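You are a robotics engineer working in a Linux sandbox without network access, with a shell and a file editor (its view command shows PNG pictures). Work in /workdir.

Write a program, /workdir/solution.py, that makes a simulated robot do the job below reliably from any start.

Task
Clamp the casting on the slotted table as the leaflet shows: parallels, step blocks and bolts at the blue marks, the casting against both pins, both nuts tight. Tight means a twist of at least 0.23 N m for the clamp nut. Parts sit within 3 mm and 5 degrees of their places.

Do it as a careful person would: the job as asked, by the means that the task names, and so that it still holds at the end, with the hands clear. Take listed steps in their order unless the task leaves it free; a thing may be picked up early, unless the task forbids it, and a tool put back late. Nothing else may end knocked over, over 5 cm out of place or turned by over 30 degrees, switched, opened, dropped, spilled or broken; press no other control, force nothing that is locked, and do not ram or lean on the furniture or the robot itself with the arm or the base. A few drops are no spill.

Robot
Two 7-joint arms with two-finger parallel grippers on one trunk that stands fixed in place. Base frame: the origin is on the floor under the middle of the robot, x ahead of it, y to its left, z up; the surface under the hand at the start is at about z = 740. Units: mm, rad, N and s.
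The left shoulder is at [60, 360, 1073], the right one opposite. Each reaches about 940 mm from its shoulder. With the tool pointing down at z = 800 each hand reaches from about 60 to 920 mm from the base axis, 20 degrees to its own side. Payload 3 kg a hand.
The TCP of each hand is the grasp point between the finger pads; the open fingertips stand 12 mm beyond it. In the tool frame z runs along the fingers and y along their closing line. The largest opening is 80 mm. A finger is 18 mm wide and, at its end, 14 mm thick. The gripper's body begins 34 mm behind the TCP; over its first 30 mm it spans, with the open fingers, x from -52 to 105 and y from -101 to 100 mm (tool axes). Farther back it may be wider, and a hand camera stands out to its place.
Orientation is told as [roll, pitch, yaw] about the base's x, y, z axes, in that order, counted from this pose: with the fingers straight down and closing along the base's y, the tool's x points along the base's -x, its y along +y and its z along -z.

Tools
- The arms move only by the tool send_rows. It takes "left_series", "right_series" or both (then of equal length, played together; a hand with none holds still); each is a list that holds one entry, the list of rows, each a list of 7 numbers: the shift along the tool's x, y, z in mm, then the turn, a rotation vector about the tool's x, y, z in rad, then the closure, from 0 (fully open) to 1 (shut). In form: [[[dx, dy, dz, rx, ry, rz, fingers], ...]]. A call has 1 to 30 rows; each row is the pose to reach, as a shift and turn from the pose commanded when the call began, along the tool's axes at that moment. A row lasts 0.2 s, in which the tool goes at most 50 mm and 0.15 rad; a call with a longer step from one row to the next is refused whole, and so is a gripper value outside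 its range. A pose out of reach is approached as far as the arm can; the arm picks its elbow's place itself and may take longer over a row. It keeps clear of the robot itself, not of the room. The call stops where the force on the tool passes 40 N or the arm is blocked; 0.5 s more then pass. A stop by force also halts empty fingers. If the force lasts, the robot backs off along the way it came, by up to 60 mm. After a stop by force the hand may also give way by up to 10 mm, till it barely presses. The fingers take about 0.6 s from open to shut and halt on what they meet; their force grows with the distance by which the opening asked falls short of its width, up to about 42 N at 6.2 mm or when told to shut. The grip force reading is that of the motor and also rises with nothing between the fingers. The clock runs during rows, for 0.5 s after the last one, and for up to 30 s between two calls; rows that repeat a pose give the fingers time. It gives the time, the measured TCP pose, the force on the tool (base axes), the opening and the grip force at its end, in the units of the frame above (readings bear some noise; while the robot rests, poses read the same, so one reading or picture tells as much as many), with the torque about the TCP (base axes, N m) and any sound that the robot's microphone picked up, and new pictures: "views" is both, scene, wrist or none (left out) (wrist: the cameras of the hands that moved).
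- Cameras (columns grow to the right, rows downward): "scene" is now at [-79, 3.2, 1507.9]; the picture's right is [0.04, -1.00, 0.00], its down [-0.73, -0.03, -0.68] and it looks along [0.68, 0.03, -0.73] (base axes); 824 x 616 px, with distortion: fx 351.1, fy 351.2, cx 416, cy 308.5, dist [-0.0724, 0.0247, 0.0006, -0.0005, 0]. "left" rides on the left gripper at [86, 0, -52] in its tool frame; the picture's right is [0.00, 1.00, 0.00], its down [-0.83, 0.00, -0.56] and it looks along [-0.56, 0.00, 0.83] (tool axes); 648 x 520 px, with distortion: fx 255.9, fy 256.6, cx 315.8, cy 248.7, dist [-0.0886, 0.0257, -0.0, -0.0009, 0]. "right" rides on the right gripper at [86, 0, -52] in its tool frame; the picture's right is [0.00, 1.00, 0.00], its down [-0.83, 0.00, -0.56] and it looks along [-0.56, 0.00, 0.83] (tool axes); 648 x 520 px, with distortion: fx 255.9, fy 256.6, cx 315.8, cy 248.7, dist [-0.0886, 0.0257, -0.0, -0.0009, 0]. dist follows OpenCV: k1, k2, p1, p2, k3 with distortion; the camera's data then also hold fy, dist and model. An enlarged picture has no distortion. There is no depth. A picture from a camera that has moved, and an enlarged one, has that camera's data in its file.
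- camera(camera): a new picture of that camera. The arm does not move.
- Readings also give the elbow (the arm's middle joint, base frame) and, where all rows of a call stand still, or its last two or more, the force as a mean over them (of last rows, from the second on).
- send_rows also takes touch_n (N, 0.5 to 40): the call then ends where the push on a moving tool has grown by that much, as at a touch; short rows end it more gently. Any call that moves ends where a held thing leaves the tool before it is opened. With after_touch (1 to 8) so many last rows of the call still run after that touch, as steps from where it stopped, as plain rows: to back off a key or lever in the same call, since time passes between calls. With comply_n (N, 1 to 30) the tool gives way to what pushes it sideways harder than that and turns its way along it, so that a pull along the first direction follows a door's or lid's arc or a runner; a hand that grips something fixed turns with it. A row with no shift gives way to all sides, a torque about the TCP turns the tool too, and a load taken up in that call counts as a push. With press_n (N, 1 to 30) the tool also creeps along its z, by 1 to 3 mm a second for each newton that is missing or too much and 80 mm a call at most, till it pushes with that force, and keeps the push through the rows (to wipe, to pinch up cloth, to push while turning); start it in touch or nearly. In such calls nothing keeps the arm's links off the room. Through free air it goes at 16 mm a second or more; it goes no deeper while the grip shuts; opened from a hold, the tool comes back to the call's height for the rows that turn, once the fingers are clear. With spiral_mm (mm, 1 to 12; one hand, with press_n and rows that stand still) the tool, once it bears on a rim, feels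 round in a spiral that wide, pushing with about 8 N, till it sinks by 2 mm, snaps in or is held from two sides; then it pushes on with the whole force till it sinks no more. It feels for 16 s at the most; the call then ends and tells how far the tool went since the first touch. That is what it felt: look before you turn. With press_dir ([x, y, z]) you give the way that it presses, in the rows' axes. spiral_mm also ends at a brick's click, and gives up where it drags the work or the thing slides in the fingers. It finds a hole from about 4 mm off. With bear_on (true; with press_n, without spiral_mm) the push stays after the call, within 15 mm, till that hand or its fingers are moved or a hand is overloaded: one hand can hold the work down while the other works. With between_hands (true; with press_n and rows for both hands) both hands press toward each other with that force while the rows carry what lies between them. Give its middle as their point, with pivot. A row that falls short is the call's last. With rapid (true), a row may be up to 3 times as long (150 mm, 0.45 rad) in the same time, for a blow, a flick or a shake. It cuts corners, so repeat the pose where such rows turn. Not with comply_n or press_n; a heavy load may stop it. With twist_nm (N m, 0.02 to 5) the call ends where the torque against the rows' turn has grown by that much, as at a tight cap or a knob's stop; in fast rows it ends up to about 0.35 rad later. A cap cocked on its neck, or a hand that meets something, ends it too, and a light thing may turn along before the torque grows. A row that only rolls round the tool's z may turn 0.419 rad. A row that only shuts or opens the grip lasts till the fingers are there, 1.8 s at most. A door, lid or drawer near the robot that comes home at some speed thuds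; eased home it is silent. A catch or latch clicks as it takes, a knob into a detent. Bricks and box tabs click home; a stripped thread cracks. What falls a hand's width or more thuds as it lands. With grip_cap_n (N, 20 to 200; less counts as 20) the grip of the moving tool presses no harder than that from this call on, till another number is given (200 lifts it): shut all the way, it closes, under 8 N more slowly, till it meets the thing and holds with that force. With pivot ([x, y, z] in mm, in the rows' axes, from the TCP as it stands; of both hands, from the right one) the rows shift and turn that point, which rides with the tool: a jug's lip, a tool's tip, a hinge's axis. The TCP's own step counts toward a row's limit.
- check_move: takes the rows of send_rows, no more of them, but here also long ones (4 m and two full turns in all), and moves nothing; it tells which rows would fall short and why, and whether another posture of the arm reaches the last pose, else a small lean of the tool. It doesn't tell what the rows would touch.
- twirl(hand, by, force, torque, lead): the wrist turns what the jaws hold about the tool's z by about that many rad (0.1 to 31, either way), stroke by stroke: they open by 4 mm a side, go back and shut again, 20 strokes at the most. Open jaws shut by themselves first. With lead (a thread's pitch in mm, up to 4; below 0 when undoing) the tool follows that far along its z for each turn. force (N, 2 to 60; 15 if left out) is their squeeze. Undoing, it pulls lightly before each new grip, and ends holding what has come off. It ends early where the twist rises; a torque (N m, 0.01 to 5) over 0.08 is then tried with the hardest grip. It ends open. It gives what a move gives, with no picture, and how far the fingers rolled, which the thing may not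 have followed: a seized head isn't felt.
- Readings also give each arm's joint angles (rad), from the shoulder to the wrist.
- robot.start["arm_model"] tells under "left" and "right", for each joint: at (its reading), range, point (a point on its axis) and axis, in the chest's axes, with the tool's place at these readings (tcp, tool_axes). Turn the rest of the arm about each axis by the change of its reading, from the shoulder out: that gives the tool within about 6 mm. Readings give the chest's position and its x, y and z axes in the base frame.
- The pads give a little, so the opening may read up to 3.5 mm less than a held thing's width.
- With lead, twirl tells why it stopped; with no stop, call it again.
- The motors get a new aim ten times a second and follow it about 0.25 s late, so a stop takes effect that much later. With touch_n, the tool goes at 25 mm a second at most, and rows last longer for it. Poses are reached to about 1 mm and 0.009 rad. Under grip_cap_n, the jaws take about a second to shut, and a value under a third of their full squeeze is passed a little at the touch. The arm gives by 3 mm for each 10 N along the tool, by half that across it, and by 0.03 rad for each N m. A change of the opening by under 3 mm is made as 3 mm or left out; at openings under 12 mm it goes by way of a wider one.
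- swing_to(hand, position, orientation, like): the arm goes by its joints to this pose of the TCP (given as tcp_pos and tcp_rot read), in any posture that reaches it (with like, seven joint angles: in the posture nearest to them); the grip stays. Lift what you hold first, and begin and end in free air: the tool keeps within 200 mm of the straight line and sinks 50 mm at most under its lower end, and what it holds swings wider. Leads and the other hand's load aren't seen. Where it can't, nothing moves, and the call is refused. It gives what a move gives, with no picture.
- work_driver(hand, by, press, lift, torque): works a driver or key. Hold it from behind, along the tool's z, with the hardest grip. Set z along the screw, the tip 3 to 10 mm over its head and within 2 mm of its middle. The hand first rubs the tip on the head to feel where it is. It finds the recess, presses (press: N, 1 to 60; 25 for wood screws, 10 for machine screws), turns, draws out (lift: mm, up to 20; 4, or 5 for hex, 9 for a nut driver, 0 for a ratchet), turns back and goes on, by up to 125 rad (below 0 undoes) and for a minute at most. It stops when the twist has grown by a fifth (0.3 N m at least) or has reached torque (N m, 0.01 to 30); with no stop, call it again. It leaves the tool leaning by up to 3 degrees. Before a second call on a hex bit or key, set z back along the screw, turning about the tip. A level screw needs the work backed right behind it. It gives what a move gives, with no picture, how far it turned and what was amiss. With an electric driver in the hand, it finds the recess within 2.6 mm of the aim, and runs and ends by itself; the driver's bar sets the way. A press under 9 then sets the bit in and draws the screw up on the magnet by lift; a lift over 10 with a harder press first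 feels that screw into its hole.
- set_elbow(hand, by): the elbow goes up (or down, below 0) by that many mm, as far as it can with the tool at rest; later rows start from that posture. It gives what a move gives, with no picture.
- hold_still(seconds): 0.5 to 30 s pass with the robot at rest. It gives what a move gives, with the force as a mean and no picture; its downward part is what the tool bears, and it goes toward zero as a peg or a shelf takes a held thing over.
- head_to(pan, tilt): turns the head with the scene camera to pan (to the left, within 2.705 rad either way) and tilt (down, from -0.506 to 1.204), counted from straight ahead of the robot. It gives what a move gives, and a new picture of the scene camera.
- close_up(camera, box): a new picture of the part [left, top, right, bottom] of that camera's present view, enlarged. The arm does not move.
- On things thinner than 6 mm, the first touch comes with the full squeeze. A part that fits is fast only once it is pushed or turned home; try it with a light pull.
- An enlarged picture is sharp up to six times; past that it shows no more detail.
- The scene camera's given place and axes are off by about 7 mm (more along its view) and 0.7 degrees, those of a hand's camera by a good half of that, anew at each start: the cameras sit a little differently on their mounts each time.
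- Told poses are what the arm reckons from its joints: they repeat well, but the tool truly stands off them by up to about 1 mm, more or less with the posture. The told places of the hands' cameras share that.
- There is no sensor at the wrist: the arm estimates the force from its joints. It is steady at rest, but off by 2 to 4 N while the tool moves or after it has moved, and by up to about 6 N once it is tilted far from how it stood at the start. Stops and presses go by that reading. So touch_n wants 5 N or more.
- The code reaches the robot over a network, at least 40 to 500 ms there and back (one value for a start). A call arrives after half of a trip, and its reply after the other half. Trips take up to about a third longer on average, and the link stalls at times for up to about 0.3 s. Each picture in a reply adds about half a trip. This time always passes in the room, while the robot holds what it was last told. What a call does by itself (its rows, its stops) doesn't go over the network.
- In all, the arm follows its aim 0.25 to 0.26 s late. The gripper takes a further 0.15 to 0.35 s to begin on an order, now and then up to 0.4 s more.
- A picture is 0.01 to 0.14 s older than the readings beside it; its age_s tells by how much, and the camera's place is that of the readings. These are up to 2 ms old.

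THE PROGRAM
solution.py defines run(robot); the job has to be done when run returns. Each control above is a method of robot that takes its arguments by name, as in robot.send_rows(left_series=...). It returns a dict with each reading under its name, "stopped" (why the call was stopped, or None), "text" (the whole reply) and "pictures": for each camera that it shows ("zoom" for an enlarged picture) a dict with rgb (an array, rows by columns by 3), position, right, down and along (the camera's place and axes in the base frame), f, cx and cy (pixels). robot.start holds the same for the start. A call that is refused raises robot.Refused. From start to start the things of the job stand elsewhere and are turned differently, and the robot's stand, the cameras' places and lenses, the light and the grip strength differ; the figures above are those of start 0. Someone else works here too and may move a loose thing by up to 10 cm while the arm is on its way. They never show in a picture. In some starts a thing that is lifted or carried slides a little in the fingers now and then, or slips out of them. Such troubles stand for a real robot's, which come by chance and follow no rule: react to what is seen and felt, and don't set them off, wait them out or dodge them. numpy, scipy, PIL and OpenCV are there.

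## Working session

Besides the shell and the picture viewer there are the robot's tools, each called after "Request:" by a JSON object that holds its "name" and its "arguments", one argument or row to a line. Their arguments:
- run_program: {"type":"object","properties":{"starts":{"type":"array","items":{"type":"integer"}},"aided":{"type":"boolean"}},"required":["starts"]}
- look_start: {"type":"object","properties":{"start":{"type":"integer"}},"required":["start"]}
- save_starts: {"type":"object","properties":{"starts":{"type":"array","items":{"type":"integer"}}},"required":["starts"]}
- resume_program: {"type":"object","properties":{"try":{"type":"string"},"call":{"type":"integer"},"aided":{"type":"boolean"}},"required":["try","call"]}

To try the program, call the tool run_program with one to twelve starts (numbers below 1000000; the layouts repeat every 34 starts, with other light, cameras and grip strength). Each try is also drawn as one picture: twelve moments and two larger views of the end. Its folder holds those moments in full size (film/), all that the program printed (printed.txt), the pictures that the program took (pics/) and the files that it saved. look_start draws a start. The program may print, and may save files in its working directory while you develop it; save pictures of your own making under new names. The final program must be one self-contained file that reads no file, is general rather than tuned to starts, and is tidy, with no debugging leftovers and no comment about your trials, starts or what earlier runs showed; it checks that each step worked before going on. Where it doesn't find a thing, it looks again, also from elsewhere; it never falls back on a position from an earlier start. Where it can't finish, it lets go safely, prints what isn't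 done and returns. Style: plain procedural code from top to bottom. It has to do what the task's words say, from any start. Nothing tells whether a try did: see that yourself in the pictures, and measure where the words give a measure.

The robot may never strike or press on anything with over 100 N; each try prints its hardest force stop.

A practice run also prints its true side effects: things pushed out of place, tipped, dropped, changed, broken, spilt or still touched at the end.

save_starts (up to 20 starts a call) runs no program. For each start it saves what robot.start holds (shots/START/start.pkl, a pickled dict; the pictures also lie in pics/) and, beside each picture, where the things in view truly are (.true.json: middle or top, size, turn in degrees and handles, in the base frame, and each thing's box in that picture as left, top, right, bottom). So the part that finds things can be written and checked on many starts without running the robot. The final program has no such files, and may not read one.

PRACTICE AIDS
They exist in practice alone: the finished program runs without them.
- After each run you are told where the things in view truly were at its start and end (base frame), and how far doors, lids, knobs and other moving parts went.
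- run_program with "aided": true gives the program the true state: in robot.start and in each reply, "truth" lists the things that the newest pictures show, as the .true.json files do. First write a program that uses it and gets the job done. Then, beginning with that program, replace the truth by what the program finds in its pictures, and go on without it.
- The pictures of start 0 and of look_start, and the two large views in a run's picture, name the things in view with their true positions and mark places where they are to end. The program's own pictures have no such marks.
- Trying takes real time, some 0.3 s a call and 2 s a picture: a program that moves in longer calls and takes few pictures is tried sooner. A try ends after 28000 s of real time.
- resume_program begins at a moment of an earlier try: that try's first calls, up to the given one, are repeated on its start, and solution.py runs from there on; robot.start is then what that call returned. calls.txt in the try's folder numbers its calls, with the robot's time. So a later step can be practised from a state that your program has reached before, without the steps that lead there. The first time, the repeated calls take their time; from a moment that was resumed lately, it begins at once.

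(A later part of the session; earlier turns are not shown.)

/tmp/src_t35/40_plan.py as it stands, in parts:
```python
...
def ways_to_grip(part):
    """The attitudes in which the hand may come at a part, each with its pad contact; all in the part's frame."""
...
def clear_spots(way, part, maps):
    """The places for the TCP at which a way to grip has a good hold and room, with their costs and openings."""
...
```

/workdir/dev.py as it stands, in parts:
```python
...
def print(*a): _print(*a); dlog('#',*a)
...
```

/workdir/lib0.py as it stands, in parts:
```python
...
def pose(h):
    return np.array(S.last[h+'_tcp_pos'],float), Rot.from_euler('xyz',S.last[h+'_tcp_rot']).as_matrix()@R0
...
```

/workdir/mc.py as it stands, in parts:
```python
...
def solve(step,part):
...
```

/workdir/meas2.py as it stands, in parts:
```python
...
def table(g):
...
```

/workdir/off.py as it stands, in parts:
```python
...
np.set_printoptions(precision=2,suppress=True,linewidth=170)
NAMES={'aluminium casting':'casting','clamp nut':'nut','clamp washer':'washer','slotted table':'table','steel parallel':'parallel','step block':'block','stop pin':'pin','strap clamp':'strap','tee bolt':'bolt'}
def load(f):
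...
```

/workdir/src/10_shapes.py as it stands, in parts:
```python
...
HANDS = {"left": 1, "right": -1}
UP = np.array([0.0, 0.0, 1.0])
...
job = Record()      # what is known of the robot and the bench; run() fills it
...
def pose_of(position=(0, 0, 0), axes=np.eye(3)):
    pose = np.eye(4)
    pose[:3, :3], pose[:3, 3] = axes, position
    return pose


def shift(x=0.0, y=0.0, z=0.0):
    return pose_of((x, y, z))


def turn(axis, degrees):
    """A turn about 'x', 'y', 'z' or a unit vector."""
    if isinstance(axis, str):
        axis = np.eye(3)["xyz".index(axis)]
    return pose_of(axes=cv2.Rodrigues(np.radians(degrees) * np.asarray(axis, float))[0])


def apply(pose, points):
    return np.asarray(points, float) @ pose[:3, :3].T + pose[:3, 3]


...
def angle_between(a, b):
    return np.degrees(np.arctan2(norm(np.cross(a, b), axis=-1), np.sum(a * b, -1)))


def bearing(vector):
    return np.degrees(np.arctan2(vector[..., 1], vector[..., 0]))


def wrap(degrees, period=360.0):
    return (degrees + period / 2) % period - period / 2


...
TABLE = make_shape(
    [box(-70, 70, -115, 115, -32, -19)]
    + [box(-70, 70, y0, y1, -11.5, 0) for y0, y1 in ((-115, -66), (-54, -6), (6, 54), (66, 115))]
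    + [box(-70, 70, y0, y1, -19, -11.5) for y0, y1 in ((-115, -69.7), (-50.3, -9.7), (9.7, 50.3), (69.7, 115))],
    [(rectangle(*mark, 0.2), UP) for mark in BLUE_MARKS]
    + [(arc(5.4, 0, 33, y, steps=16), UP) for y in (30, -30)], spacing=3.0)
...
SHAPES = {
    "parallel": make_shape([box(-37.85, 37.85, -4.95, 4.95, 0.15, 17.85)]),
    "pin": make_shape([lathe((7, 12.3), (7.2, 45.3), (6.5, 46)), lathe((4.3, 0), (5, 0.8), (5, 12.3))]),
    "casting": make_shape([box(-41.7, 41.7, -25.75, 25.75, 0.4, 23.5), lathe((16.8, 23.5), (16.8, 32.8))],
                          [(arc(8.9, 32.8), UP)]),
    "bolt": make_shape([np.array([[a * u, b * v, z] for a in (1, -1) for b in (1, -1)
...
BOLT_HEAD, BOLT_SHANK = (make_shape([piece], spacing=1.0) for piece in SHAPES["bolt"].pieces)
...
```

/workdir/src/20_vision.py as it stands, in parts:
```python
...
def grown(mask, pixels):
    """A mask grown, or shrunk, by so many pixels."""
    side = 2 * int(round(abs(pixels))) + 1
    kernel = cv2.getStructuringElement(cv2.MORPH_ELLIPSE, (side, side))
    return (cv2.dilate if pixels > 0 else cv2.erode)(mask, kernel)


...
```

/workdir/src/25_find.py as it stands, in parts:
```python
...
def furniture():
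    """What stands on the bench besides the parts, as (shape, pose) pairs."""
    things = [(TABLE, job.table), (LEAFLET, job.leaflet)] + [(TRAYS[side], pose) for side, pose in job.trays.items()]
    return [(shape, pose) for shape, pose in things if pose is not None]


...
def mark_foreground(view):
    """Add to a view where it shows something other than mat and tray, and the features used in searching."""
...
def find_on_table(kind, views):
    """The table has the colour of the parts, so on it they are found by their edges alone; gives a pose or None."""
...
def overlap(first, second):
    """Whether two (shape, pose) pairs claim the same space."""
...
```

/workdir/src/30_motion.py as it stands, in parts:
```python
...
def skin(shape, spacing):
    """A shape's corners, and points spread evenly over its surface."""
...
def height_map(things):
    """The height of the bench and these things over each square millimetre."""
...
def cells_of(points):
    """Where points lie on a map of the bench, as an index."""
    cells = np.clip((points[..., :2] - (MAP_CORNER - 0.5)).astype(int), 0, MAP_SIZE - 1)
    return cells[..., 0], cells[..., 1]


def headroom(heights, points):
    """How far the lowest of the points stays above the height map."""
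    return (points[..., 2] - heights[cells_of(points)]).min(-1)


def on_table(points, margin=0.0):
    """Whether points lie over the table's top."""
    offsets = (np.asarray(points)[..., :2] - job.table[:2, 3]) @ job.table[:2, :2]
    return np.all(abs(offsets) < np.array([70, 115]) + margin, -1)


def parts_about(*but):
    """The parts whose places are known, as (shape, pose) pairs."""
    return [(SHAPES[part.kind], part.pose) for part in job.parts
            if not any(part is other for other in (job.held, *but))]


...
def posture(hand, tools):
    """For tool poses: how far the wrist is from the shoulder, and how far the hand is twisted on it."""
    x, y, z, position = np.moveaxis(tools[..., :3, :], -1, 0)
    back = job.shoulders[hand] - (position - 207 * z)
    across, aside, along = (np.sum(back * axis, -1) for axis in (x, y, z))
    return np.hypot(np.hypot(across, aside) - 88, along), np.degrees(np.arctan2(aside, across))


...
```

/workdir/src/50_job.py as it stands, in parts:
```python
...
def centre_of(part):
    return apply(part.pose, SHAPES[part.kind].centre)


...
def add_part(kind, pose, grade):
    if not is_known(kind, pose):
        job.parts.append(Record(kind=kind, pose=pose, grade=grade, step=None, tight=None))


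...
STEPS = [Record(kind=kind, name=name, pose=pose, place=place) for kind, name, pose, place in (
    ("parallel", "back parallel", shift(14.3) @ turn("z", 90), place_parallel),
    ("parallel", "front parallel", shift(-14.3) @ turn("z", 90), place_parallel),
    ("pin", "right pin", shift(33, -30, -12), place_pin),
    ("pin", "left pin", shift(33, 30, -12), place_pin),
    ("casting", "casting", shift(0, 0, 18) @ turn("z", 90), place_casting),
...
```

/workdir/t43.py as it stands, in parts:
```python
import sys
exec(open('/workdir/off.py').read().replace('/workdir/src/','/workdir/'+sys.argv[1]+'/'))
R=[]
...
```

```bash
cd /workdir; grep -v "plan .* None" runs/037_start26/dev.txt | cut -c1-200 | head -70; ls runs/037_start26 | head -70; cat show.py
```

```text
[40 46s] leaflet (array([190., -28., -32.]), np.float64(-5.0), np.float64(3.7210011245360417))
[40 46s] == survey [ 754.7 -218.3  742. ] 0
[46 68s] stock v15 16.3s parallel0.86 block0.86 washer0.85 parallel0.85 strap0.83 pin0.82 nut0.74 bolt0.71 
[46 68s] == survey [754.7 381.7 742. ] 0
[54 92s] stock v17 7.8s pin0.89 washer0.88 strap0.86 block0.81 casting0.80 nut0.74 bolt0.50 
[54 92s] ==== STEP back parallel
[62 104s] stock v19 0.5s parallel0.92 parallel0.79 strap0.77 | parallel err [ 0.   0.1 -0. ] tilt 0.0/0 dyaw -0.3
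[63 105s] plan parallel 0.8s right cost 16.1 w 76 open 80 at [ 0.  -2.5 17.9] lean 25/25
[66 108s]   pick_up v21 parallel 0.87 err [0.5 0.4 0.3] tilt 0.4/0 dyaw -0.1
[66 108s]   pick_up v21 parallel 0.87 err [0.5 0.4 0.3] tilt 0.4/0 dyaw -0.1
[73 121s]   hold v22 0.9s 0.93 moved [ 2.1 -0.7  2.6] [-0.1 -0.9  0.1] err [0.2 0.3 0.3] tilt 1.0/0 dyaw -0.4
[73 121s]   measure_table v22 table 0.87 err [-0.4 -0.4  0.3] tilt 0.0/0 dyaw -0.4
[78 132s]   lower 0.2
[81 135s]   measure_table v23 table 0.83 err [-0.2 -0.3  0.2] tilt 0.0/0 dyaw -0.3
[81 136s]   sits v23 back parallel True 0.89 [-0.6  0.6  0.1] 0.5 true [-1.3  0.1  0. ] -1 tilt 0
[81 136s] ==== STEP front parallel
[90 148s] stock v24 0.4s parallel0.91 | parallel err [ 0.3  0.5 -0. ] tilt 0.0/0 dyaw -0.1
[90 150s] # Mishap: no way to get hold of the parallel.
[91 153s] == survey [ 800.  -299.4  740. ]
[97 159s] stock v26 0.9s parallel0.88 block0.80 washer0.83 strap0.83 pin0.80 nut0.74 bolt0.73 
[97 159s] == inspect
[103 167s]   measure_table v28 table 0.90 err [-0.6 -0.3 -0.1] tilt 0.1/0 dyaw -0.3
[103 167s]   measure_table v29 table 0.93 err [ 0.1  0.1 -0.4] tilt 0.2/0 dyaw -0.3
[103 168s]   sits v28 back parallel True 0.81 [-0.9  0.7  0. ] 0.2 true [-1.3  0.1  0. ] -1 tilt 0
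[103 168s] stock v28 0.2s block0.80 block0.85 
[103 179s]   on table bolt 11s ('0.67', 'err [ 117.  -291.8  -37.3] tilt 92.8/0 dyaw 3.3')
[111 196s] stock v30 0.9s bolt0.55 | bolt err [ 116.6 -291.6  -42.3] tilt 90.2/0 dyaw 0.9
[111 206s] # Mishap: no way to get hold of the bolt.
[112 212s] == survey [744.5  83.3 740. ]
[118 217s] stock v32 0.4s parallel0.75 block0.86 washer0.79 strap0.83 nut0.86 bolt0.73 washer0.80 block0.83 nut0.74 bolt0.55 
[118 217s] == inspect
[124 222s]   measure_table v34 table 0.94 err [-0.6 -0.3  0.2] tilt 0.1/0 dyaw -0.3
[124 223s]   measure_table v35 table 0.91 err [-0.  -0.7 -0. ] tilt 0.1/0 dyaw -0.3
[124 223s]   sits v34 back parallel True 0.79 [-0.8  0.6  0. ] 0.2 true [-1.3  0.1  0. ] -1 tilt 0
[124 223s] stock v34 0.2s parallel0.75 block0.86 bolt0.55 
[130 229s] stock v36 0.9s bolt0.55 | bolt err [ 116.6 -291.6  -41.9] tilt 90.3/0 dyaw 0.9
[130 238s] # Mishap: no way to get hold of the bolt.
[131 243s] == survey [743.6  81.4 740. ]
[137 248s] stock v38 0.4s parallel0.74 block0.83 washer0.77 strap0.83 nut0.85 bolt0.73 washer0.76 block0.81 nut0.74 bolt0.55 
[137 248s] == inspect
[143 255s]   measure_table v40 table 0.86 err [-0.2  0.  -0.7] tilt 0.1/0 dyaw -0.3
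[143 255s]   measure_table v41 table 0.94 err [-0.6 -0.2 -0. ] tilt 0.1/0 dyaw -0.3
[143 255s]   sits v40 back parallel True 0.89 [-0.7  0.4 -0.1] 0.4 true [-1.3  0.1  0. ] -1 tilt 0
[143 255s] stock v40 0.3s parallel0.65 block0.76 washer0.77 strap0.83 nut0.85 bolt0.73 bolt0.55 
[149 261s] stock v42 1.0s bolt0.56 | bolt err [ 116.6 -291.6  -41.9] tilt 90.3/0 dyaw 1.0
[149 271s] # Mishap: no way to get hold of the bolt.
[150 276s] == survey [744.1  83.1 740. ]
[156 281s] stock v44 0.4s parallel0.74 block0.85 washer0.77 strap0.83 nut0.85 bolt0.73 washer0.78 block0.81 nut0.74 bolt0.56 
[156 281s] == inspect
[162 288s]   measure_table v46 table 0.90 err [-0.3 -0.   0.1] tilt 0.0/0 dyaw -0.3
[162 288s]   measure_table v47 table 0.92 err [-0.1 -0.7 -0.1] tilt 0.2/0 dyaw -0.3
[162 288s]   sits v46 back parallel True 0.80 [-0.8  0.7  0.1] 0.4 true [-1.3  0.1  0. ] -1 tilt 0
[162 289s] stock v46 0.2s parallel0.74 block0.84 washer0.77 strap0.83 nut0.85 bolt0.56 
[168 295s] stock v48 0.9s bolt0.57 | bolt err [ 116.5 -291.6  -42.3] tilt 90.4/0 dyaw 1.1
[168 305s] # Mishap: no way to get hold of the bolt.
[169 311s] == survey [744.4  81.6 740. ]
[175 316s] stock v50 0.4s parallel0.76 block0.86 washer0.77 strap0.83 nut0.87 bolt0.73 washer0.80 block0.84 bolt0.57 
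[175 317s] == inspect
[181 323s]   measure_table v52 table 0.80 err [-0.2  0.  -0.3] tilt 0.1/0 dyaw -0.3
[181 323s]   measure_table v53 table 0.89 err [-0.5 -0.4 -0.1] tilt 0.2/0 dyaw -0.3
[181 324s]   sits v52 back parallel True 0.85 [-0.9  0.7  0.1] 0.4 true [-1.3  0.1  0. ] -1 tilt 0
[181 324s] stock v52 0.2s parallel0.76 block0.85 washer0.77 strap0.83 nut0.87 bolt0.73 bolt0.57 
[187 331s] stock v54 0.9s bolt0.55 | bolt err [ 116.6 -291.6  -41.9] tilt 90.2/0 dyaw 0.9
[187 341s] # Mishap: no way to get hold of the bolt.
[188 347s] == survey [743.8  82.4 740. ]
[194 352s] stock v56 0.6s parallel0.75 block0.86 washer0.78 strap0.83 nut0.86 bolt0.73 washer0.80 block0.83 nut0.74 
[194 352s] == inspect
[200 358s]   measure_table v58 table 0.94 err [-0.7 -0.4  0. ] tilt 0.1/0 dyaw -0.3
[200 359s]   measure_table v59 table 0.91 err [-0.2 -0.6  0.1] tilt 0.1/0 dyaw -0.3
[200 359s]   sits v58 back parallel True 0.78 [-0.8  0.5  0. ] 0.2 true [-1.3  0.1  0. ] -1 tilt 0
calls.txt
d014_leaflet.pkl
d016_stock.pkl
d018_stock.pkl
d020_stock.pkl
d022_hold.pkl
d023_sits.pkl
d025_stock.pkl
d027_stock.pkl
d029_sits.pkl
d029_stock.pkl
d029_table_bolt.pkl
d031_stock.pkl
d033_stock.pkl
d035_sits.pkl
d035_stock.pkl
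d037_stock.pkl
d039_stock.pkl
d041_sits.pkl
d041_stock.pkl
d043_stock.pkl
d045_stock.pkl
d047_sits.pkl
d047_stock.pkl
d049_stock.pkl
d051_stock.pkl
d053_sits.pkl
d053_stock.pkl
d055_stock.pkl
d057_stock.pkl
d059_sits.pkl
d059_stock.pkl
d059_table_bolt.pkl
d061_stock.pkl
dev.txt
film
film.png
pics
printed.txt
solution.py
v014_leaflet.jpg
v015_stock.jpg
v016_stock.jpg
v017_stock.jpg
v018_stock.jpg
v019_stock.jpg
v020_stock.jpg
v021_fit.jpg
v022_fit.jpg
v023_fit.jpg
v023_sits.jpg
v024_stock.jpg
v025_stock.jpg
v026_stock.jpg
v027_stock.jpg
v028_fit.jpg
v028_sits.jpg
v028_stock.jpg
v028_table.jpg
v029_fit.jpg
v029_sits.jpg
v029_stock.jpg
v029_table.jpg
v030_stock.jpg
v031_stock.jpg
v032_stock.jpg
v033_stock.jpg
v034_fit.jpg
v034_sits.jpg
v034_stock.jpg
import sys,glob,cv2,numpy as np
run=sys.argv[1]; cols=int(sys.argv[2]); sc=float(sys.argv[3]); ims=[]
for n in sys.argv[4:]:
    f=sorted(glob.glob(f'/workdir/runs/{run}/v{int(n):03d}_*.jpg'))[0]; im=cv2.resize(cv2.imread(f),(int(648*sc),int(520*sc)),interpolation=cv2.INTER_AREA)
    cv2.putText(im,n,(4,16),0,.6,(255,255,255),2); ims.append(im)
while len(ims)%cols: ims.append(ims[0]*0)
cv2.imwrite('/workdir/m.png',np.vstack([np.hstack(ims[i:i+cols]) for i in range(0,len(ims),cols)]))
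```

```bash
cd /workdir; python3 show.py 037_start26 3 0.7 15 17 24 29 30 31
```

```text
(no output)
```

View /workdir/m.png

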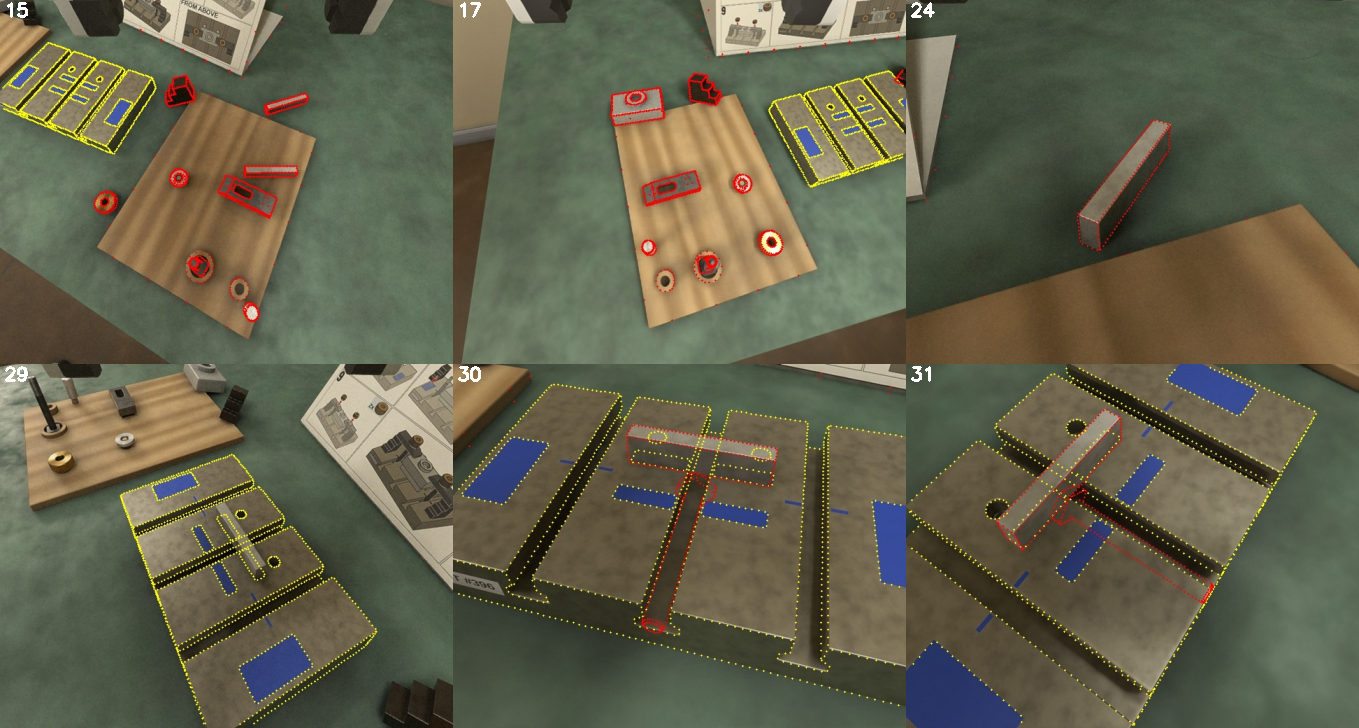

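```bash
cd /workdir; grep -v "plan .* None" runs/037_start26/dev.txt | cut -c1-200 | tail -8; cat > t47.py <<'E'
from mc import *
import off
d,V=load('runs/037_start26/d025_stock.pkl')
print(job.shoulders, {k:v[:3,3] for k,v in job.trays.items()})
for part in job.parts:
    if part.step or centre_of(part)[0]<830: continue
    print(part.kind,centre_of(part),part.grade,part.pose[2,:3],[norm((centre_of(part)-s)[:2]) for s in job.shoulders.values()])
    bare = height_map(furniture() + parts_about(part)); full = np.maximum(bare, height_map([(SHAPES[part.kind], part.pose)]))
    maps = Record(bare=(grown(bare, 1), grown(bare, 3)), full=(grown(full, 1), np.maximum(full, grown(bare, 3))),bare_wide=(grown(bare, 5), grown(bare, 8)), full_wide=(grown(full, 5), grown(full, 8)))
    hand=min(HANDS,key=lambda h:norm(centre_of(part)-job.shoulders[h]))
    for way in ways_to_grip(part):
        s,c,o=clear_spots(way,part,maps)
        if len(s):
            t=part.pose@pose_of(s[c.argmin()],way.axes); st,tw=posture(hand,t); t0=part.pose@pose_of(way.face.mean(0),way.axes)
            if st<728: print('   w',round(way.width),'lean',round(angle_between(t[:3,2],-UP)),f'stretch {st:.0f} ({posture(hand,t0)[0]:.0f}) stop {abs(wrap(tw+45*HANDS[hand])):.0f} cost {c.min():.1f}')
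E
python3 t47.py
```

```text
[200 359s] stock v58 0.2s parallel0.75 block0.86 
[200 369s]   on table bolt 10s None
[200 369s] ==== STEP front parallel
[208 384s] stock v60 0.4s parallel0.90 | parallel err [ 0.4  0.9 -0. ] tilt 0.0/0 dyaw -0.0
[208 386s] # Mishap: no way to get hold of the parallel.
[208 386s] # Giving up: too many mishaps.
[211 392s] # Not done: the front parallel is not in its place; the right pin is not in its place; the left pin is not in its place; the casting is not in its place; the left bolt is not in its place; 
[211 392s] END 474.8 cpu 125.32036645 MB 361
{'left': array([  60. ,  359.8, 1073. ]), 'right': array([  60. , -360.2, 1073. ])} {'right': array([ 729.59, -214.91,  751.55]), 'left': array([727.81, 353.67, 751.68])}
parallel [ 912.88 -259.08  748.95] 0.9230926692224664 [-0.  0.  1.] [np.float64(1053.759514758836), np.float64(858.85275102604)]
   w 76 lean 30 stretch 714 (719) stop 5 cost 8.5
   w 76 lean 25 stretch 726 (726) stop 1 cost 7.2
   w 76 lean 25 stretch 726 (726) stop 179 cost 7.2
   w 76 lean 30 stretch 717 (719) stop 175 cost 7.2
   w 76 lean 35 stretch 710 (713) stop 171 cost 7.2
   w 76 lean 40 stretch 704 (708) stop 167 cost 7.3
   w 76 lean 45 stretch 700 (704) stop 162 cost 7.9
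   w 76 lean 50 stretch 694 (702) stop 156 cost 11.0
   w 10 lean 45 stretch 707 (724) stop 55 cost 14.6
   w 10 lean 50 stretch 709 (722) stop 52 cost 14.5
block [843.86 -80.79 766.85] 0.8556768197723134 [ 0.22 -0.11  0.97] [np.float64(899.2006410194988), np.float64(832.1693217446154)]
   w 48 lean 15 stretch 715 (718) stop 144 cost 6.8
   w 48 lean 18 stretch 704 (705) stop 144 cost 9.3
   w 48 lean 22 stretch 687 (694) stop 145 cost 14.1
   w 48 lean 22 stretch 687 (694) stop 35 cost 14.1
   w 48 lean 18 stretch 704 (705) stop 36 cost 9.3
   w 48 lean 15 stretch 715 (718) stop 36 cost 6.8
   w 36 lean 15 stretch 717 (718) stop 144 cost 4.9
   w 36 lean 18 stretch 701 (704) stop 145 cost 5.0
   w 36 lean 22 stretch 688 (693) stop 146 cost 5.1
   w 36 lean 27 stretch 680 (683) stop 146 cost 5.3
   w 36 lean 31 stretch 671 (675) stop 148 cost 5.2
   w 36 lean 36 stretch 665 (669) stop 149 cost 6.7
   w 36 lean 40 stretch 656 (665) stop 151 cost 9.5
   w 36 lean 45 stretch 650 (663) stop 154 cost 15.5
   w 36 lean 40 stretch 661 (665) stop 29 cost 10.4
   w 36 lean 36 stretch 665 (669) stop 31 cost 6.7
   w 36 lean 31 stretch 671 (675) stop 32 cost 5.2
   w 36 lean 27 stretch 680 (683) stop 34 cost 5.3
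   w 36 lean 22 stretch 688 (693) stop 34 cost 5.1
   w 36 lean 18 stretch 701 (704) stop 35 cost 5.0
   w 36 lean 15 stretch 717 (718) stop 36 cost 4.9
   w 24 lean 15 stretch 715 (717) stop 145 cost 5.6
   w 24 lean 18 stretch 700 (704) stop 145 cost 6.0
   w 24 lean 22 stretch 689 (692) stop 146 cost 5.9
   w 24 lean 27 stretch 677 (681) stop 147 cost 6.1
   w 24 lean 31 stretch 670 (673) stop 148 cost 6.2
   w 24 lean 36 stretch 662 (667) stop 149 cost 6.4
   w 24 lean 40 stretch 656 (662) stop 151 cost 6.8
   w 24 lean 45 stretch 657 (660) stop 154 cost 6.6
   w 24 lean 50 stretch 656 (660) stop 158 cost 6.3
   w 24 lean 55 stretch 655 (661) stop 165 cost 6.5
   w 24 lean 50 stretch 649 (660) stop 22 cost 11.7
   w 24 lean 45 stretch 657 (660) stop 26 cost 6.6
   w 24 lean 40 stretch 656 (662) stop 29 cost 6.8
   w 24 lean 36 stretch 662 (667) stop 31 cost 6.4
   w 24 lean 31 stretch 670 (673) stop 32 cost 6.2
   w 24 lean 27 stretch 677 (681) stop 33 cost 6.1
   w 24 lean 22 stretch 689 (692) stop 34 cost 5.9
   w 24 lean 18 stretch 700 (704) stop 35 cost 6.0
   w 24 lean 15 stretch 715 (717) stop 35 cost 5.6
block [883.09 307.08 768.98] 0.8119276740477693 [-0.26  0.29  0.92] [np.float64(824.7728727807337), np.float64(1059.5917823378452)]
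   w 24 lean 42 stretch 726 (726) stop 69 cost 3.9
   w 24 lean 47 stretch 720 (720) stop 66 cost 4.0
   w 24 lean 51 stretch 715 (715) stop 64 cost 4.3
   w 24 lean 47 stretch 724 (724) stop 113 cost 9.0
   w 24 lean 42 stretch 725 (730) stop 68 cost 4.2
   w 24 lean 47 stretch 720 (724) stop 66 cost 4.3
   w 24 lean 51 stretch 713 (719) stop 64 cost 4.5
   w 48 lean 35 stretch 695 (691) stop 0 cost 16.8
   w 48 lean 31 stretch 696 (700) stop 2 cost 13.7
   w 48 lean 27 stretch 708 (710) stop 4 cost 9.2
   w 48 lean 23 stretch 719 (721) stop 6 cost 7.2
   w 48 lean 23 stretch 719 (721) stop 174 cost 7.2
   w 48 lean 27 stretch 708 (710) stop 176 cost 9.2
   w 48 lean 31 stretch 696 (700) stop 178 cost 13.7
   w 48 lean 35 stretch 695 (691) stop 180 cost 16.8
   w 36 lean 40 stretch 686 (689) stop 3 cost 7.3
   w 36 lean 35 stretch 697 (697) stop 0 cost 5.8
   w 36 lean 31 stretch 707 (706) stop 2 cost 6.1
   w 36 lean 27 stretch 716 (716) stop 4 cost 6.1
   w 36 lean 27 stretch 716 (716) stop 176 cost 6.1
   w 36 lean 31 stretch 707 (706) stop 178 cost 6.1
   w 36 lean 35 stretch 697 (697) stop 180 cost 5.8
   w 36 lean 40 stretch 687 (689) stop 177 cost 7.1
   w 36 lean 45 stretch 683 (682) stop 174 cost 7.4
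   w 36 lean 49 stretch 684 (676) stop 170 cost 14.0
   w 24 lean 49 stretch 673 (682) stop 10 cost 14.8
   w 24 lean 45 stretch 686 (688) stop 6 cost 6.8
   w 24 lean 40 stretch 696 (695) stop 2 cost 6.8
   w 24 lean 35 stretch 701 (703) stop 0 cost 7.1
   w 24 lean 31 stretch 712 (713) stop 3 cost 6.8
   w 24 lean 27 stretch 724 (723) stop 4 cost 6.7
   w 24 lean 27 stretch 724 (723) stop 176 cost 6.7
   w 24 lean 31 stretch 712 (713) stop 177 cost 6.8
   w 24 lean 35 stretch 701 (703) stop 180 cost 7.1
   w 24 lean 40 stretch 696 (695) stop 178 cost 6.8
   w 24 lean 45 stretch 687 (688) stop 174 cost 6.4
   w 24 lean 49 stretch 681 (682) stop 170 cost 6.2
   w 24 lean 54 stretch 676 (677) stop 166 cost 8.1
casting [881.8  426.21 763.15] 0.8035995937622645 [-0.03  0.23  0.97] [np.float64(824.477121454685), np.float64(1137.4516679039639)]
   w 34 lean 7 stretch 725 (724) stop 136 cost 9.8
   w 34 lean 12 stretch 709 (709) stop 136 cost 10.6
   w 34 lean 17 stretch 696 (695) stop 136 cost 10.4
   w 34 lean 22 stretch 684 (684) stop 136 cost 10.4
   w 34 lean 27 stretch 672 (674) stop 136 cost 10.6
   w 34 lean 32 stretch 662 (666) stop 136 cost 10.7
   w 34 lean 37 stretch 655 (660) stop 136 cost 11.1
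   w 34 lean 42 stretch 649 (656) stop 136 cost 11.7
   w 34 lean 47 stretch 649 (654) stop 136 cost 11.6
   w 34 lean 52 stretch 651 (655) stop 137 cost 10.8
   w 34 lean 8 stretch 727 (726) stop 119 cost 9.9
   w 34 lean 12 stretch 711 (711) stop 118 cost 10.6
   w 34 lean 17 stretch 699 (698) stop 117 cost 10.4
   w 34 lean 22 stretch 687 (687) stop 116 cost 10.4
   w 34 lean 27 stretch 675 (677) stop 115 cost 10.5
   w 34 lean 32 stretch 665 (668) stop 113 cost 10.8
   w 34 lean 37 stretch 657 (662) stop 110 cost 11.2
   w 34 lean 42 stretch 654 (658) stop 107 cost 12.6
   w 34 lean 47 stretch 648 (655) stop 103 cost 14.8
   w 34 lean 52 stretch 647 (654) stop 97 cost 15.5
   w 34 lean 15 stretch 720 (719) stop 102 cost 10.5
   w 34 lean 19 stretch 708 (707) stop 100 cost 10.4
   w 34 lean 24 stretch 697 (696) stop 98 cost 10.3
   w 34 lean 29 stretch 686 (687) stop 96 cost 10.6
   w 34 lean 34 stretch 676 (679) stop 93 cost 10.8
   w 34 lean 39 stretch 668 (672) stop 89 cost 11.1
   w 34 lean 44 stretch 664 (667) stop 85 cost 12.6
   w 34 lean 22 stretch 724 (722) stop 84 cost 10.4
   w 34 lean 27 stretch 714 (713) stop 82 cost 10.4
   w 34 lean 32 stretch 704 (705) stop 80 cost 10.5
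   w 34 lean 36 stretch 696 (698) stop 77 cost 10.7
   w 34 lean 41 stretch 689 (691) stop 74 cost 11.1
   w 34 lean 46 stretch 682 (686) stop 70 cost 11.8
   w 34 lean 51 stretch 679 (682) stop 66 cost 11.6
   w 34 lean 40 stretch 725 (725) stop 63 cost 10.8
   w 34 lean 44 stretch 719 (721) stop 61 cost 11.1
   w 34 lean 49 stretch 715 (717) stop 58 cost 11.8
   w 34 lean 54 stretch 713 (714) stop 56 cost 11.6
   w 34 lean 49 stretch 719 (720) stop 32 cost 12.6
   w 34 lean 44 stretch 722 (723) stop 30 cost 11.2
   w 34 lean 40 stretch 727 (728) stop 27 cost 10.6
   w 34 lean 51 stretch 681 (684) stop 25 cost 14.5
   w 34 lean 46 stretch 685 (688) stop 21 cost 11.8
   w 34 lean 41 stretch 691 (693) stop 18 cost 11.2
   w 34 lean 36 stretch 698 (699) stop 14 cost 10.8
   w 34 lean 32 stretch 706 (707) stop 12 cost 10.5
   w 34 lean 27 stretch 715 (715) stop 9 cost 10.4
   w 34 lean 22 stretch 725 (724) stop 7 cost 10.4
   w 34 lean 44 stretch 663 (668) stop 6 cost 12.3
   w 34 lean 39 stretch 669 (673) stop 2 cost 11.2
   w 34 lean 34 stretch 677 (680) stop 2 cost 10.8
   w 34 lean 29 stretch 687 (688) stop 4 cost 10.6
   w 34 lean 24 stretch 698 (697) stop 7 cost 10.4
   w 34 lean 19 stretch 709 (708) stop 9 cost 10.4
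   w 34 lean 15 stretch 720 (720) stop 10 cost 10.4
   w 34 lean 42 stretch 652 (658) stop 15 cost 11.8
   w 34 lean 37 stretch 658 (663) stop 19 cost 11.2
   w 34 lean 32 stretch 666 (669) stop 21 cost 10.8
   w 34 lean 27 stretch 676 (677) stop 23 cost 10.5
   w 34 lean 22 stretch 687 (687) stop 25 cost 10.4
   w 34 lean 17 stretch 700 (699) stop 26 cost 10.4
   w 34 lean 12 stretch 712 (712) stop 27 cost 10.6
   w 34 lean 8 stretch 728 (726) stop 28 cost 10.1
   w 34 lean 42 stretch 649 (656) stop 44 cost 11.7
   w 34 lean 37 stretch 655 (660) stop 44 cost 11.1
   w 34 lean 32 stretch 662 (666) stop 44 cost 10.7
   w 34 lean 27 stretch 672 (674) stop 44 cost 10.6
   w 34 lean 22 stretch 684 (684) stop 44 cost 10.4
   w 34 lean 17 stretch 696 (695) stop 44 cost 10.4
   w 34 lean 12 stretch 709 (709) stop 44 cost 10.6
   w 34 lean 7 stretch 725 (724) stop 44 cost 9.8
   w 34 lean 42 stretch 654 (658) stop 73 cost 12.6
   w 34 lean 37 stretch 657 (662) stop 70 cost 11.2
   w 34 lean 32 stretch 665 (668) stop 67 cost 10.8
   w 34 lean 27 stretch 675 (677) stop 65 cost 10.5
   w 34 lean 22 stretch 687 (687) stop 64 cost 10.4
   w 34 lean 17 stretch 699 (698) stop 63 cost 10.4
   w 34 lean 12 stretch 711 (711) stop 62 cost 10.6
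   w 34 lean 8 stretch 727 (726) stop 61 cost 9.9
   w 34 lean 44 stretch 663 (667) stop 95 cost 12.6
   w 34 lean 39 stretch 668 (672) stop 91 cost 11.1
   w 34 lean 34 stretch 676 (679) stop 87 cost 10.8
   w 34 lean 29 stretch 686 (687) stop 84 cost 10.6
   w 34 lean 24 stretch 697 (696) stop 82 cost 10.3
   w 34 lean 19 stretch 708 (707) stop 80 cost 10.4
   w 34 lean 15 stretch 720 (719) stop 78 cost 10.5
   w 34 lean 41 stretch 689 (691) stop 106 cost 11.1
   w 34 lean 36 stretch 696 (698) stop 103 cost 10.7
   w 34 lean 32 stretch 704 (705) stop 100 cost 10.5
   w 34 lean 27 stretch 714 (713) stop 98 cost 10.4
   w 34 lean 22 stretch 724 (722) stop 96 cost 10.4
   w 34 lean 44 stretch 720 (721) stop 119 cost 14.1
   w 34 lean 40 stretch 725 (725) stop 117 cost 10.8
   w 34 lean 40 stretch 727 (728) stop 153 cost 10.6
   w 34 lean 44 stretch 722 (723) stop 150 cost 11.2
   w 34 lean 49 stretch 718 (720) stop 148 cost 11.8
   w 34 lean 54 stretch 716 (717) stop 145 cost 11.6
   w 34 lean 22 stretch 725 (724) stop 173 cost 10.4
   w 34 lean 27 stretch 715 (715) stop 171 cost 10.4
   w 34 lean 32 stretch 706 (707) stop 168 cost 10.5
   w 34 lean 36 stretch 698 (699) stop 166 cost 10.8
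   w 34 lean 41 stretch 691 (693) stop 162 cost 11.2
   w 34 lean 46 stretch 685 (688) stop 159 cost 11.8
   w 34 lean 51 stretch 681 (684) stop 155 cost 11.6
   w 34 lean 15 stretch 720 (720) stop 170 cost 10.4
   w 34 lean 19 stretch 709 (708) stop 171 cost 10.4
   w 34 lean 24 stretch 698 (697) stop 173 cost 10.4
   w 34 lean 29 stretch 687 (688) stop 176 cost 10.6
   w 34 lean 34 stretch 677 (680) stop 178 cost 10.8
   w 34 lean 39 stretch 669 (673) stop 178 cost 11.2
   w 34 lean 44 stretch 663 (668) stop 174 cost 11.8
   w 34 lean 49 stretch 660 (664) stop 169 cost 11.6
   w 34 lean 54 stretch 658 (661) stop 163 cost 10.8
   w 34 lean 8 stretch 728 (726) stop 152 cost 10.1
   w 34 lean 12 stretch 712 (712) stop 153 cost 10.6
   w 34 lean 17 stretch 700 (699) stop 154 cost 10.4
   w 34 lean 22 stretch 687 (687) stop 155 cost 10.4
   w 34 lean 27 stretch 676 (677) stop 157 cost 10.5
   w 34 lean 32 stretch 666 (669) stop 159 cost 10.8
   w 34 lean 37 stretch 658 (663) stop 161 cost 11.2
   w 34 lean 42 stretch 652 (658) stop 165 cost 11.8
   w 34 lean 47 stretch 651 (656) stop 169 cost 11.6
   w 34 lean 52 stretch 651 (654) stop 175 cost 10.8
```

```bash
cd /workdir; grep -H "on table" runs/02[5-9]*/dev.txt runs/03*/dev.txt | grep -v None | cut -c1-150; grep -h "on table" runs/02[5-9]*/dev.txt runs/03*/dev.txt | grep None | awk '{print $5}' | sort | uniq -c; ls runs/*/d*_table_bolt.pkl | wc -l; sed -n 50,70p mc.py; cat ed.py
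```

```text
runs/025_start46/dev.txt:[307 420s]   on table bolt 5s ('0.62', 'err [-0.8 -1.7  2.9] tilt 91.2/90 dyaw -42.6')
runs/025_start49/dev.txt:[230 332s]   on table bolt 4s ('0.70', 'err [ 0.9  0.2 -1.4] tilt 92.9/93 dyaw -0.4')
runs/025_start50/dev.txt:[266 415s]   on table bolt 4s ('0.59', 'err [ 0.2  0.5 -2.4] tilt 91.6/90 dyaw 1.0')
runs/025_start50/dev.txt:[681 1040s]   on table nut 6s ('0.83', 'err [ 0.8  0.3 -0.2] tilt 0.8/4 dyaw 22.4')
runs/025_start73/dev.txt:[362 524s]   on table strap 8s ('0.47', 'err [ -3.  -18.2  -5.8] tilt 176.3/16 dyaw -8.3')
runs/025_start73/dev.txt:[416 610s]   on table bolt 4s ('0.72', 'err [-2.  -1.3 -0.3] tilt 0.5/0 dyaw -6.0')
runs/026_start107/dev.txt:[386 646s]   on table nut 5s ('0.46', 'err [  85.9 -175.    80. ] tilt 13.2/0 dyaw 10.9')
runs/027_start107/dev.txt:[393 644s]   on table strap 25s ('0.84', 'err [ 0.3 -0.4 -1.1] tilt 16.7/17 dyaw -0.7')
runs/027_start73/dev.txt:[361 568s]   on table bolt 16s ('0.47', 'err [ 0.2 -0.6  0.5] tilt 1.0/1 dyaw -1.0')
runs/027_start73/dev.txt:[361 601s]   on table strap 33s ('0.82', 'err [ 0.4 -0.6 -0.2] tilt 16.8/17 dyaw 0.6')
runs/027_start74/dev.txt:[390 639s]   on table strap 25s ('0.84', 'err [0.1 0.3 0.5] tilt 18.3/18 dyaw 0.0')
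runs/027_start75/dev.txt:[92 166s]   on table washer 4s ('0.57', 'err [ 83.3 173.8   9.1] tilt 79.2/0 dyaw 24.4')
runs/027_start75/dev.txt:[492 748s]   on table bolt 10s ('0.53', 'err [ 1.2 -0.1 -4.3] tilt 1.1/0 dyaw -0.7')
runs/027_start75/dev.txt:[492 770s]   on table strap 22s ('0.85', 'err [ 0.9 -0.8 -0.3] tilt 16.9/17 dyaw -1.1')
runs/029_start54/dev.txt:[83 145s]   on table washer 4s ('0.55', 'err [ -4.6 213.3  13.2] tilt 84.2/0 dyaw -17.1')
runs/029_start55/dev.txt:[267 435s]   on table bolt 9s ('0.63', 'err [ 33.9   3.6 -36.9] tilt 89.0/0 dyaw 14.9')
runs/029_start55/dev.txt:[551 1020s]   on table block 12s ('0.66', 'err [-2.2  0.7 -3.3] tilt 3.9/0 dyaw 0.6')
runs/032_start108/dev.txt:[296 699s]   on table bolt 30s ('0.76', 'err [ 1.2  0.  -3.3] tilt 0.4/0 dyaw -2.2')
runs/032_start108/dev.txt:[324 805s]   on table bolt 19s ('0.77', 'err [ 31.6  53.7 -43.1] tilt 95.6/0 dyaw 0.9')
runs/032_start108/dev.txt:[343 900s]   on table bolt 20s ('0.72', 'err [-0.4 -1.1 -0.6] tilt 95.0/95 dyaw -0.6')
runs/033_start111/dev.txt:[508 901s]   on table nut 27s ('0.69', 'err [ 169.4 -171.8   31.2] tilt 120.0/0 dyaw 18.0')
runs/033_start111/dev.txt:[821 1456s]   on table nut 25s ('0.65', 'err [ 10.4 165.6 -51.5] tilt 115.9/0 dyaw 14.5')
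runs/033_start111/dev.txt:[1262 2152s]   on table nut 20s ('0.63', 'err [  9.2 164.5 -48.7] tilt 116.2/0 dyaw 15.4')
runs/037_start26/dev.txt:[103 179s]   on table bolt 11s ('0.67', 'err [ 117.  -291.8  -37.3] tilt 92.8/0 dyaw 3.3')
     31 block
      5 bolt
      1 casting
     64 nut
     13 pin
     17 strap
      4 washer
33
  for seed in eval(sys.argv[1]):
    t0=time.time(); step,part,way,touch,f=scene(seed); c=centre_of(part); rel=inv(job.table)@part.pose
    print(*solve(step,part),seed,step.name,way,'touch'*touch,'T',apply(inv(job.table),c).round(),round(bearing(rel[:3,0])),'L',apply(inv(job.leaflet),c)[:2].round(),c[:2].round(),f'{time.time()-t0:.0f}s',flush=True)
import re
def sub(f,a,b):
    s=open(f).read(); assert s.count(a)==1,(f,a,s.count(a)); open(f,'w').write(s.replace(a,b))
def func(f,name,new):
    s=open(f).read(); m=re.search(r'^def '+name+r'\(.*?(?=^\n\n|\Z)',s,re.S|re.M); assert m,name
    open(f,'w').write(s[:m.start()]+new.strip('\n')+'\n'+s[m.end():] if new else s[:m.start()]+s[m.end()+2:])
S,V,F,M,P,J=['/workdir/src/'+n+'.py' for n in '10_shapes 20_vision 25_find 30_motion 40_plan 50_job'.split()]
D='/workdir/dev.py'
```

```bash
cd /workdir; cat > t48.py <<'E'
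exec(open('/workdir/off.py').read())
for f in sorted(glob.glob('runs/0[23]*/d*_table_bolt.pkl'))[int(sys.argv[1])::2]:
    if f<'runs/025': continue
    try:
        d,V=load(f)
        for v in V: mark_foreground(v)
        r=find_on_table('bolt',V)
    except Exception as e: print(f,'ERR',repr(e)[:60]); continue
    real=[(apply(inv(job.table),t['centre']).round(),t['tilt']) for t in V[0].truth if t['name']=='tee bolt' and on_table(np.array(t['centre']),20) and not any(p.kind=='bolt' and norm(centre_of(p)-t['centre'])<8 for p in job.parts)]
    print(f[5:],r and (round(r[1],2),apply(inv(job.table)@r[0],SHAPES['bolt'].centre).round(),'head',(inv(job.table)@r[0])[:3,3].round(),round(r[0][2,2],2),overlap((BOLT_HEAD,r[0]),(TABLE,job.table))),'REAL',real,flush=True)
E
(python3 t48.py 0 > o1.txt & python3 t48.py 1 > o2.txt; wait); cat o1.txt o2.txt | sort | sed 's/np.float64//g; s/array//g'
```

```text
025_start46/d068_table_bolt.pkl ((0.62), ([-48.,  59., -11.]), 'head', ([-91.,  60., -10.]), (-0.02), False) REAL [(([-48.,  61., -14.]), 90)]
025_start49/d046_table_bolt.pkl ((0.7), ([ 3., 90.,  6.]), 'head', ([-41.,  91.,   9.]), (-0.05), False) REAL [(([ 2., 90.,  8.]), 93)]
025_start50/d051_table_bolt.pkl ((0.59), ([-54., -60., -16.]), 'head', ([-97., -59., -15.]), (-0.03), False) REAL [(([-54., -61., -14.]), 90)]
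025_start73/d067_table_bolt.pkl ((0.51), ([-11., -59.,  25.]), 'head', ([-11., -60., -18.]), (1.0), False) REAL []
025_start73/d081_table_bolt.pkl ((0.72), ([-0., 59., 25.]), 'head', ([ -1.,  59., -18.]), (1.0), False) REAL [(([ 1., 61., 26.]), 0)]
026_start107/d073_table_bolt.pkl ((0.54), ([-11., -60.,  26.]), 'head', ([-11., -59., -18.]), (1.0), False) REAL []
027_start73/d067_table_bolt.pkl ((0.48), ([-11., -60.,  26.]), 'head', ([-10., -61., -17.]), (1.0), False) REAL []
027_start75/d096_table_bolt.pkl ((0.48), ([-8., 62., 22.]), 'head', ([ -9.,  62., -22.]), (1.0), True) REAL []
029_start55/d049_table_bolt.pkl ((0.83), ([-66.,  60.,  25.]), 'head', ([-66.,  60., -19.]), (1.0), False) REAL [(([-66.,  60.,  28.]), 0)]
029_start55/d056_table_bolt.pkl ((0.79), ([-66.,  60.,  24.]), 'head', ([-66.,  60., -19.]), (1.0), False) REAL [(([-66.,  60.,  28.]), 0)]
029_start55/d065_table_bolt.pkl None REAL []
032_start108/d058_table_bolt.pkl ((0.66), ([ -2., -66.,   5.]), 'head', ([-45., -74.,   9.]), (-0.09), False) REAL [(([ -2., -65.,   6.]), 95)]
032_start108/d066_table_bolt.pkl ((0.77), ([ 19., 120., -18.]), 'head', ([-24., 119., -14.]), (-0.1), True) REAL [(([ -2., -65.,   6.]), 95)]
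032_start108/d072_table_bolt.pkl ((0.72), ([ -2., -66.,   6.]), 'head', ([-45., -74.,   9.]), (-0.09), False) REAL [(([ -2., -65.,   6.]), 95)]
037_start26/d029_table_bolt.pkl ((0.67), ([-26.,   2., -13.]), 'head', ([ 18.,   2., -11.]), (-0.05), True) REAL []
037_start26/d059_table_bolt.pkl None REAL []
```

```bash
cd /workdir; cat > mc3.py <<'E'
from mc import *
import off
W={'parallel':[('x',0),('x',0),('x',90)],'casting':[('x',0)],'block':[('x',0),('x',0),('x',90),('x',-90)],'strap':[('x',0)],'pin':[('x',180),('x',90)],'bolt':[('x',92.8)],'washer':[('x',0)],'nut':[('x',0),('x',180)]}
def far(seed):
    rng=np.random.default_rng(seed); load('runs/037_start26/d025_stock.pkl')
    k=rng.choice([0,1,1,1,4,7,8,8,2,5,9,11,13]); step=STEPS[k]
    job.parts=[p for p in job.parts if not p.step and centre_of(p)[0]<800]
    for s in STEPS[:k]: job.parts.append(Record(kind=s.kind,pose=job.table@s.pose,grade=.9,step=s,tight=None))
    H=height_map(furniture()+parts_about()); sh=SHAPES[step.kind]; pts=skin(sh,3.0)
    while True:
        way=W[step.kind][rng.integers(len(W[step.kind]))]; att=turn('z',rng.uniform(0,360))@turn(*way)@shift(*-sh.centre)
        xy=np.array([rng.uniform(780,940),rng.uniform(-450,520)]); dist=min(norm(xy-s[:2]) for s in job.shoulders.values())
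        if not 810<dist<872 or not job.bench[cells_of(xy)] or -50<xy[1]<220: continue
        z=H[cells_of(xy)]; pose=shift(*xy,z-apply(att,sh.corners)[:,2].min()+.1)@att
        if headroom(H,apply(pose,pts))>-.3 and z<760: break
    add_part(step.kind,pose,.9)
    return step,job.parts[-1],way,dist
if __name__=='__main__':
  for seed in eval(sys.argv[1]):
    t0=time.time(); step,part,way,dist=far(seed); c=centre_of(part); yaw=round(bearing(part.pose[:3,0]))
    print(*solve(step,part),seed,step.kind,way,f'D {dist:.0f}',c.round(),yaw,'L',apply(inv(job.leaflet),c)[:2].round(),f'{time.time()-t0:.0f}s',flush=True)
E
(timeout 560 python3 mc3.py 'range(0,120,2)' > o1.txt & timeout 560 python3 mc3.py 'range(1,120,2)' > o2.txt; wait); cat o1.txt o2.txt > far0.txt; cut -d' ' -f1,2 far0.txt | sort | uniq -c; grep -v ^OK far0.txt | sort -k4,4
```

```text
     19 FAIL 0
     43 OK 0
     36 OK 1
     17 OK 2
      2 OK 3
      3 OK 4
FAIL 0 100 bolt ('x', 92.8) D 854 [ 914. -380.  747.] 5 L [  -8. -436.] 1s
FAIL 0 82 bolt ('x', 92.8) D 843 [ 896. -253.  747.] -166 L [ -37. -311.] 1s
FAIL 0 83 bolt ('x', 92.8) D 846 [ 904. -298.  747.] -15 L [ -25. -355.] 2s
FAIL 0 27 parallel ('x', 0) D 858 [ 901. -190.  749.] 128 L [ -38. -248.] 2s
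FAIL 0 42 parallel ('x', 90) D 868 [917. 226. 745.] 158 L [-57. 168.] 2s
FAIL 0 79 parallel ('x', 90) D 869 [ 928. -415.  745.] 26 L [   9. -470.] 2s
FAIL 0 41 pin ('x', 90) D 869 [ 928. -393.  747.] -9 L [   8. -448.] 1s
FAIL 0 75 pin ('x', 90) D 851 [911. 368. 747.] -2 L [-75. 309.] 1s
FAIL 0 10 strap ('x', 0) D 854 [ 913. -305.  746.] 75 L [ -16. -362.] 1s
FAIL 0 2 strap ('x', 0) D 850 [ 910. -361.  746.] 107 L [ -13. -417.] 1s
FAIL 0 22 strap ('x', 0) D 849 [896. 509. 746.] -103 L [-103.  447.] 1s
FAIL 0 50 strap ('x', 0) D 819 [868. 494. 746.] -60 L [-130.  431.] 1s
FAIL 0 73 strap ('x', 0) D 862 [915. 252. 746.] 61 L [-62. 193.] 1s
FAIL 0 0 washer ('x', 0) D 841 [ 897. -280.  743.] 12 L [ -34. -338.] 6s
FAIL 0 13 washer ('x', 0) D 865 [ 910. -196.  743.] -52 L [ -28. -254.] 3s
FAIL 0 18 washer ('x', 0) D 841 [898. 430. 743.] 113 L [-94. 370.] 5s
FAIL 0 33 washer ('x', 0) D 849 [909. 354. 743.] 89 L [-77. 295.] 5s
FAIL 0 80 washer ('x', 0) D 841 [ 899. -300.  743.] -81 L [ -29. -358.] 6s
FAIL 0 89 washer ('x', 0) D 840 [ 897. -431.  743.] -83 L [ -20. -488.] 5s
```

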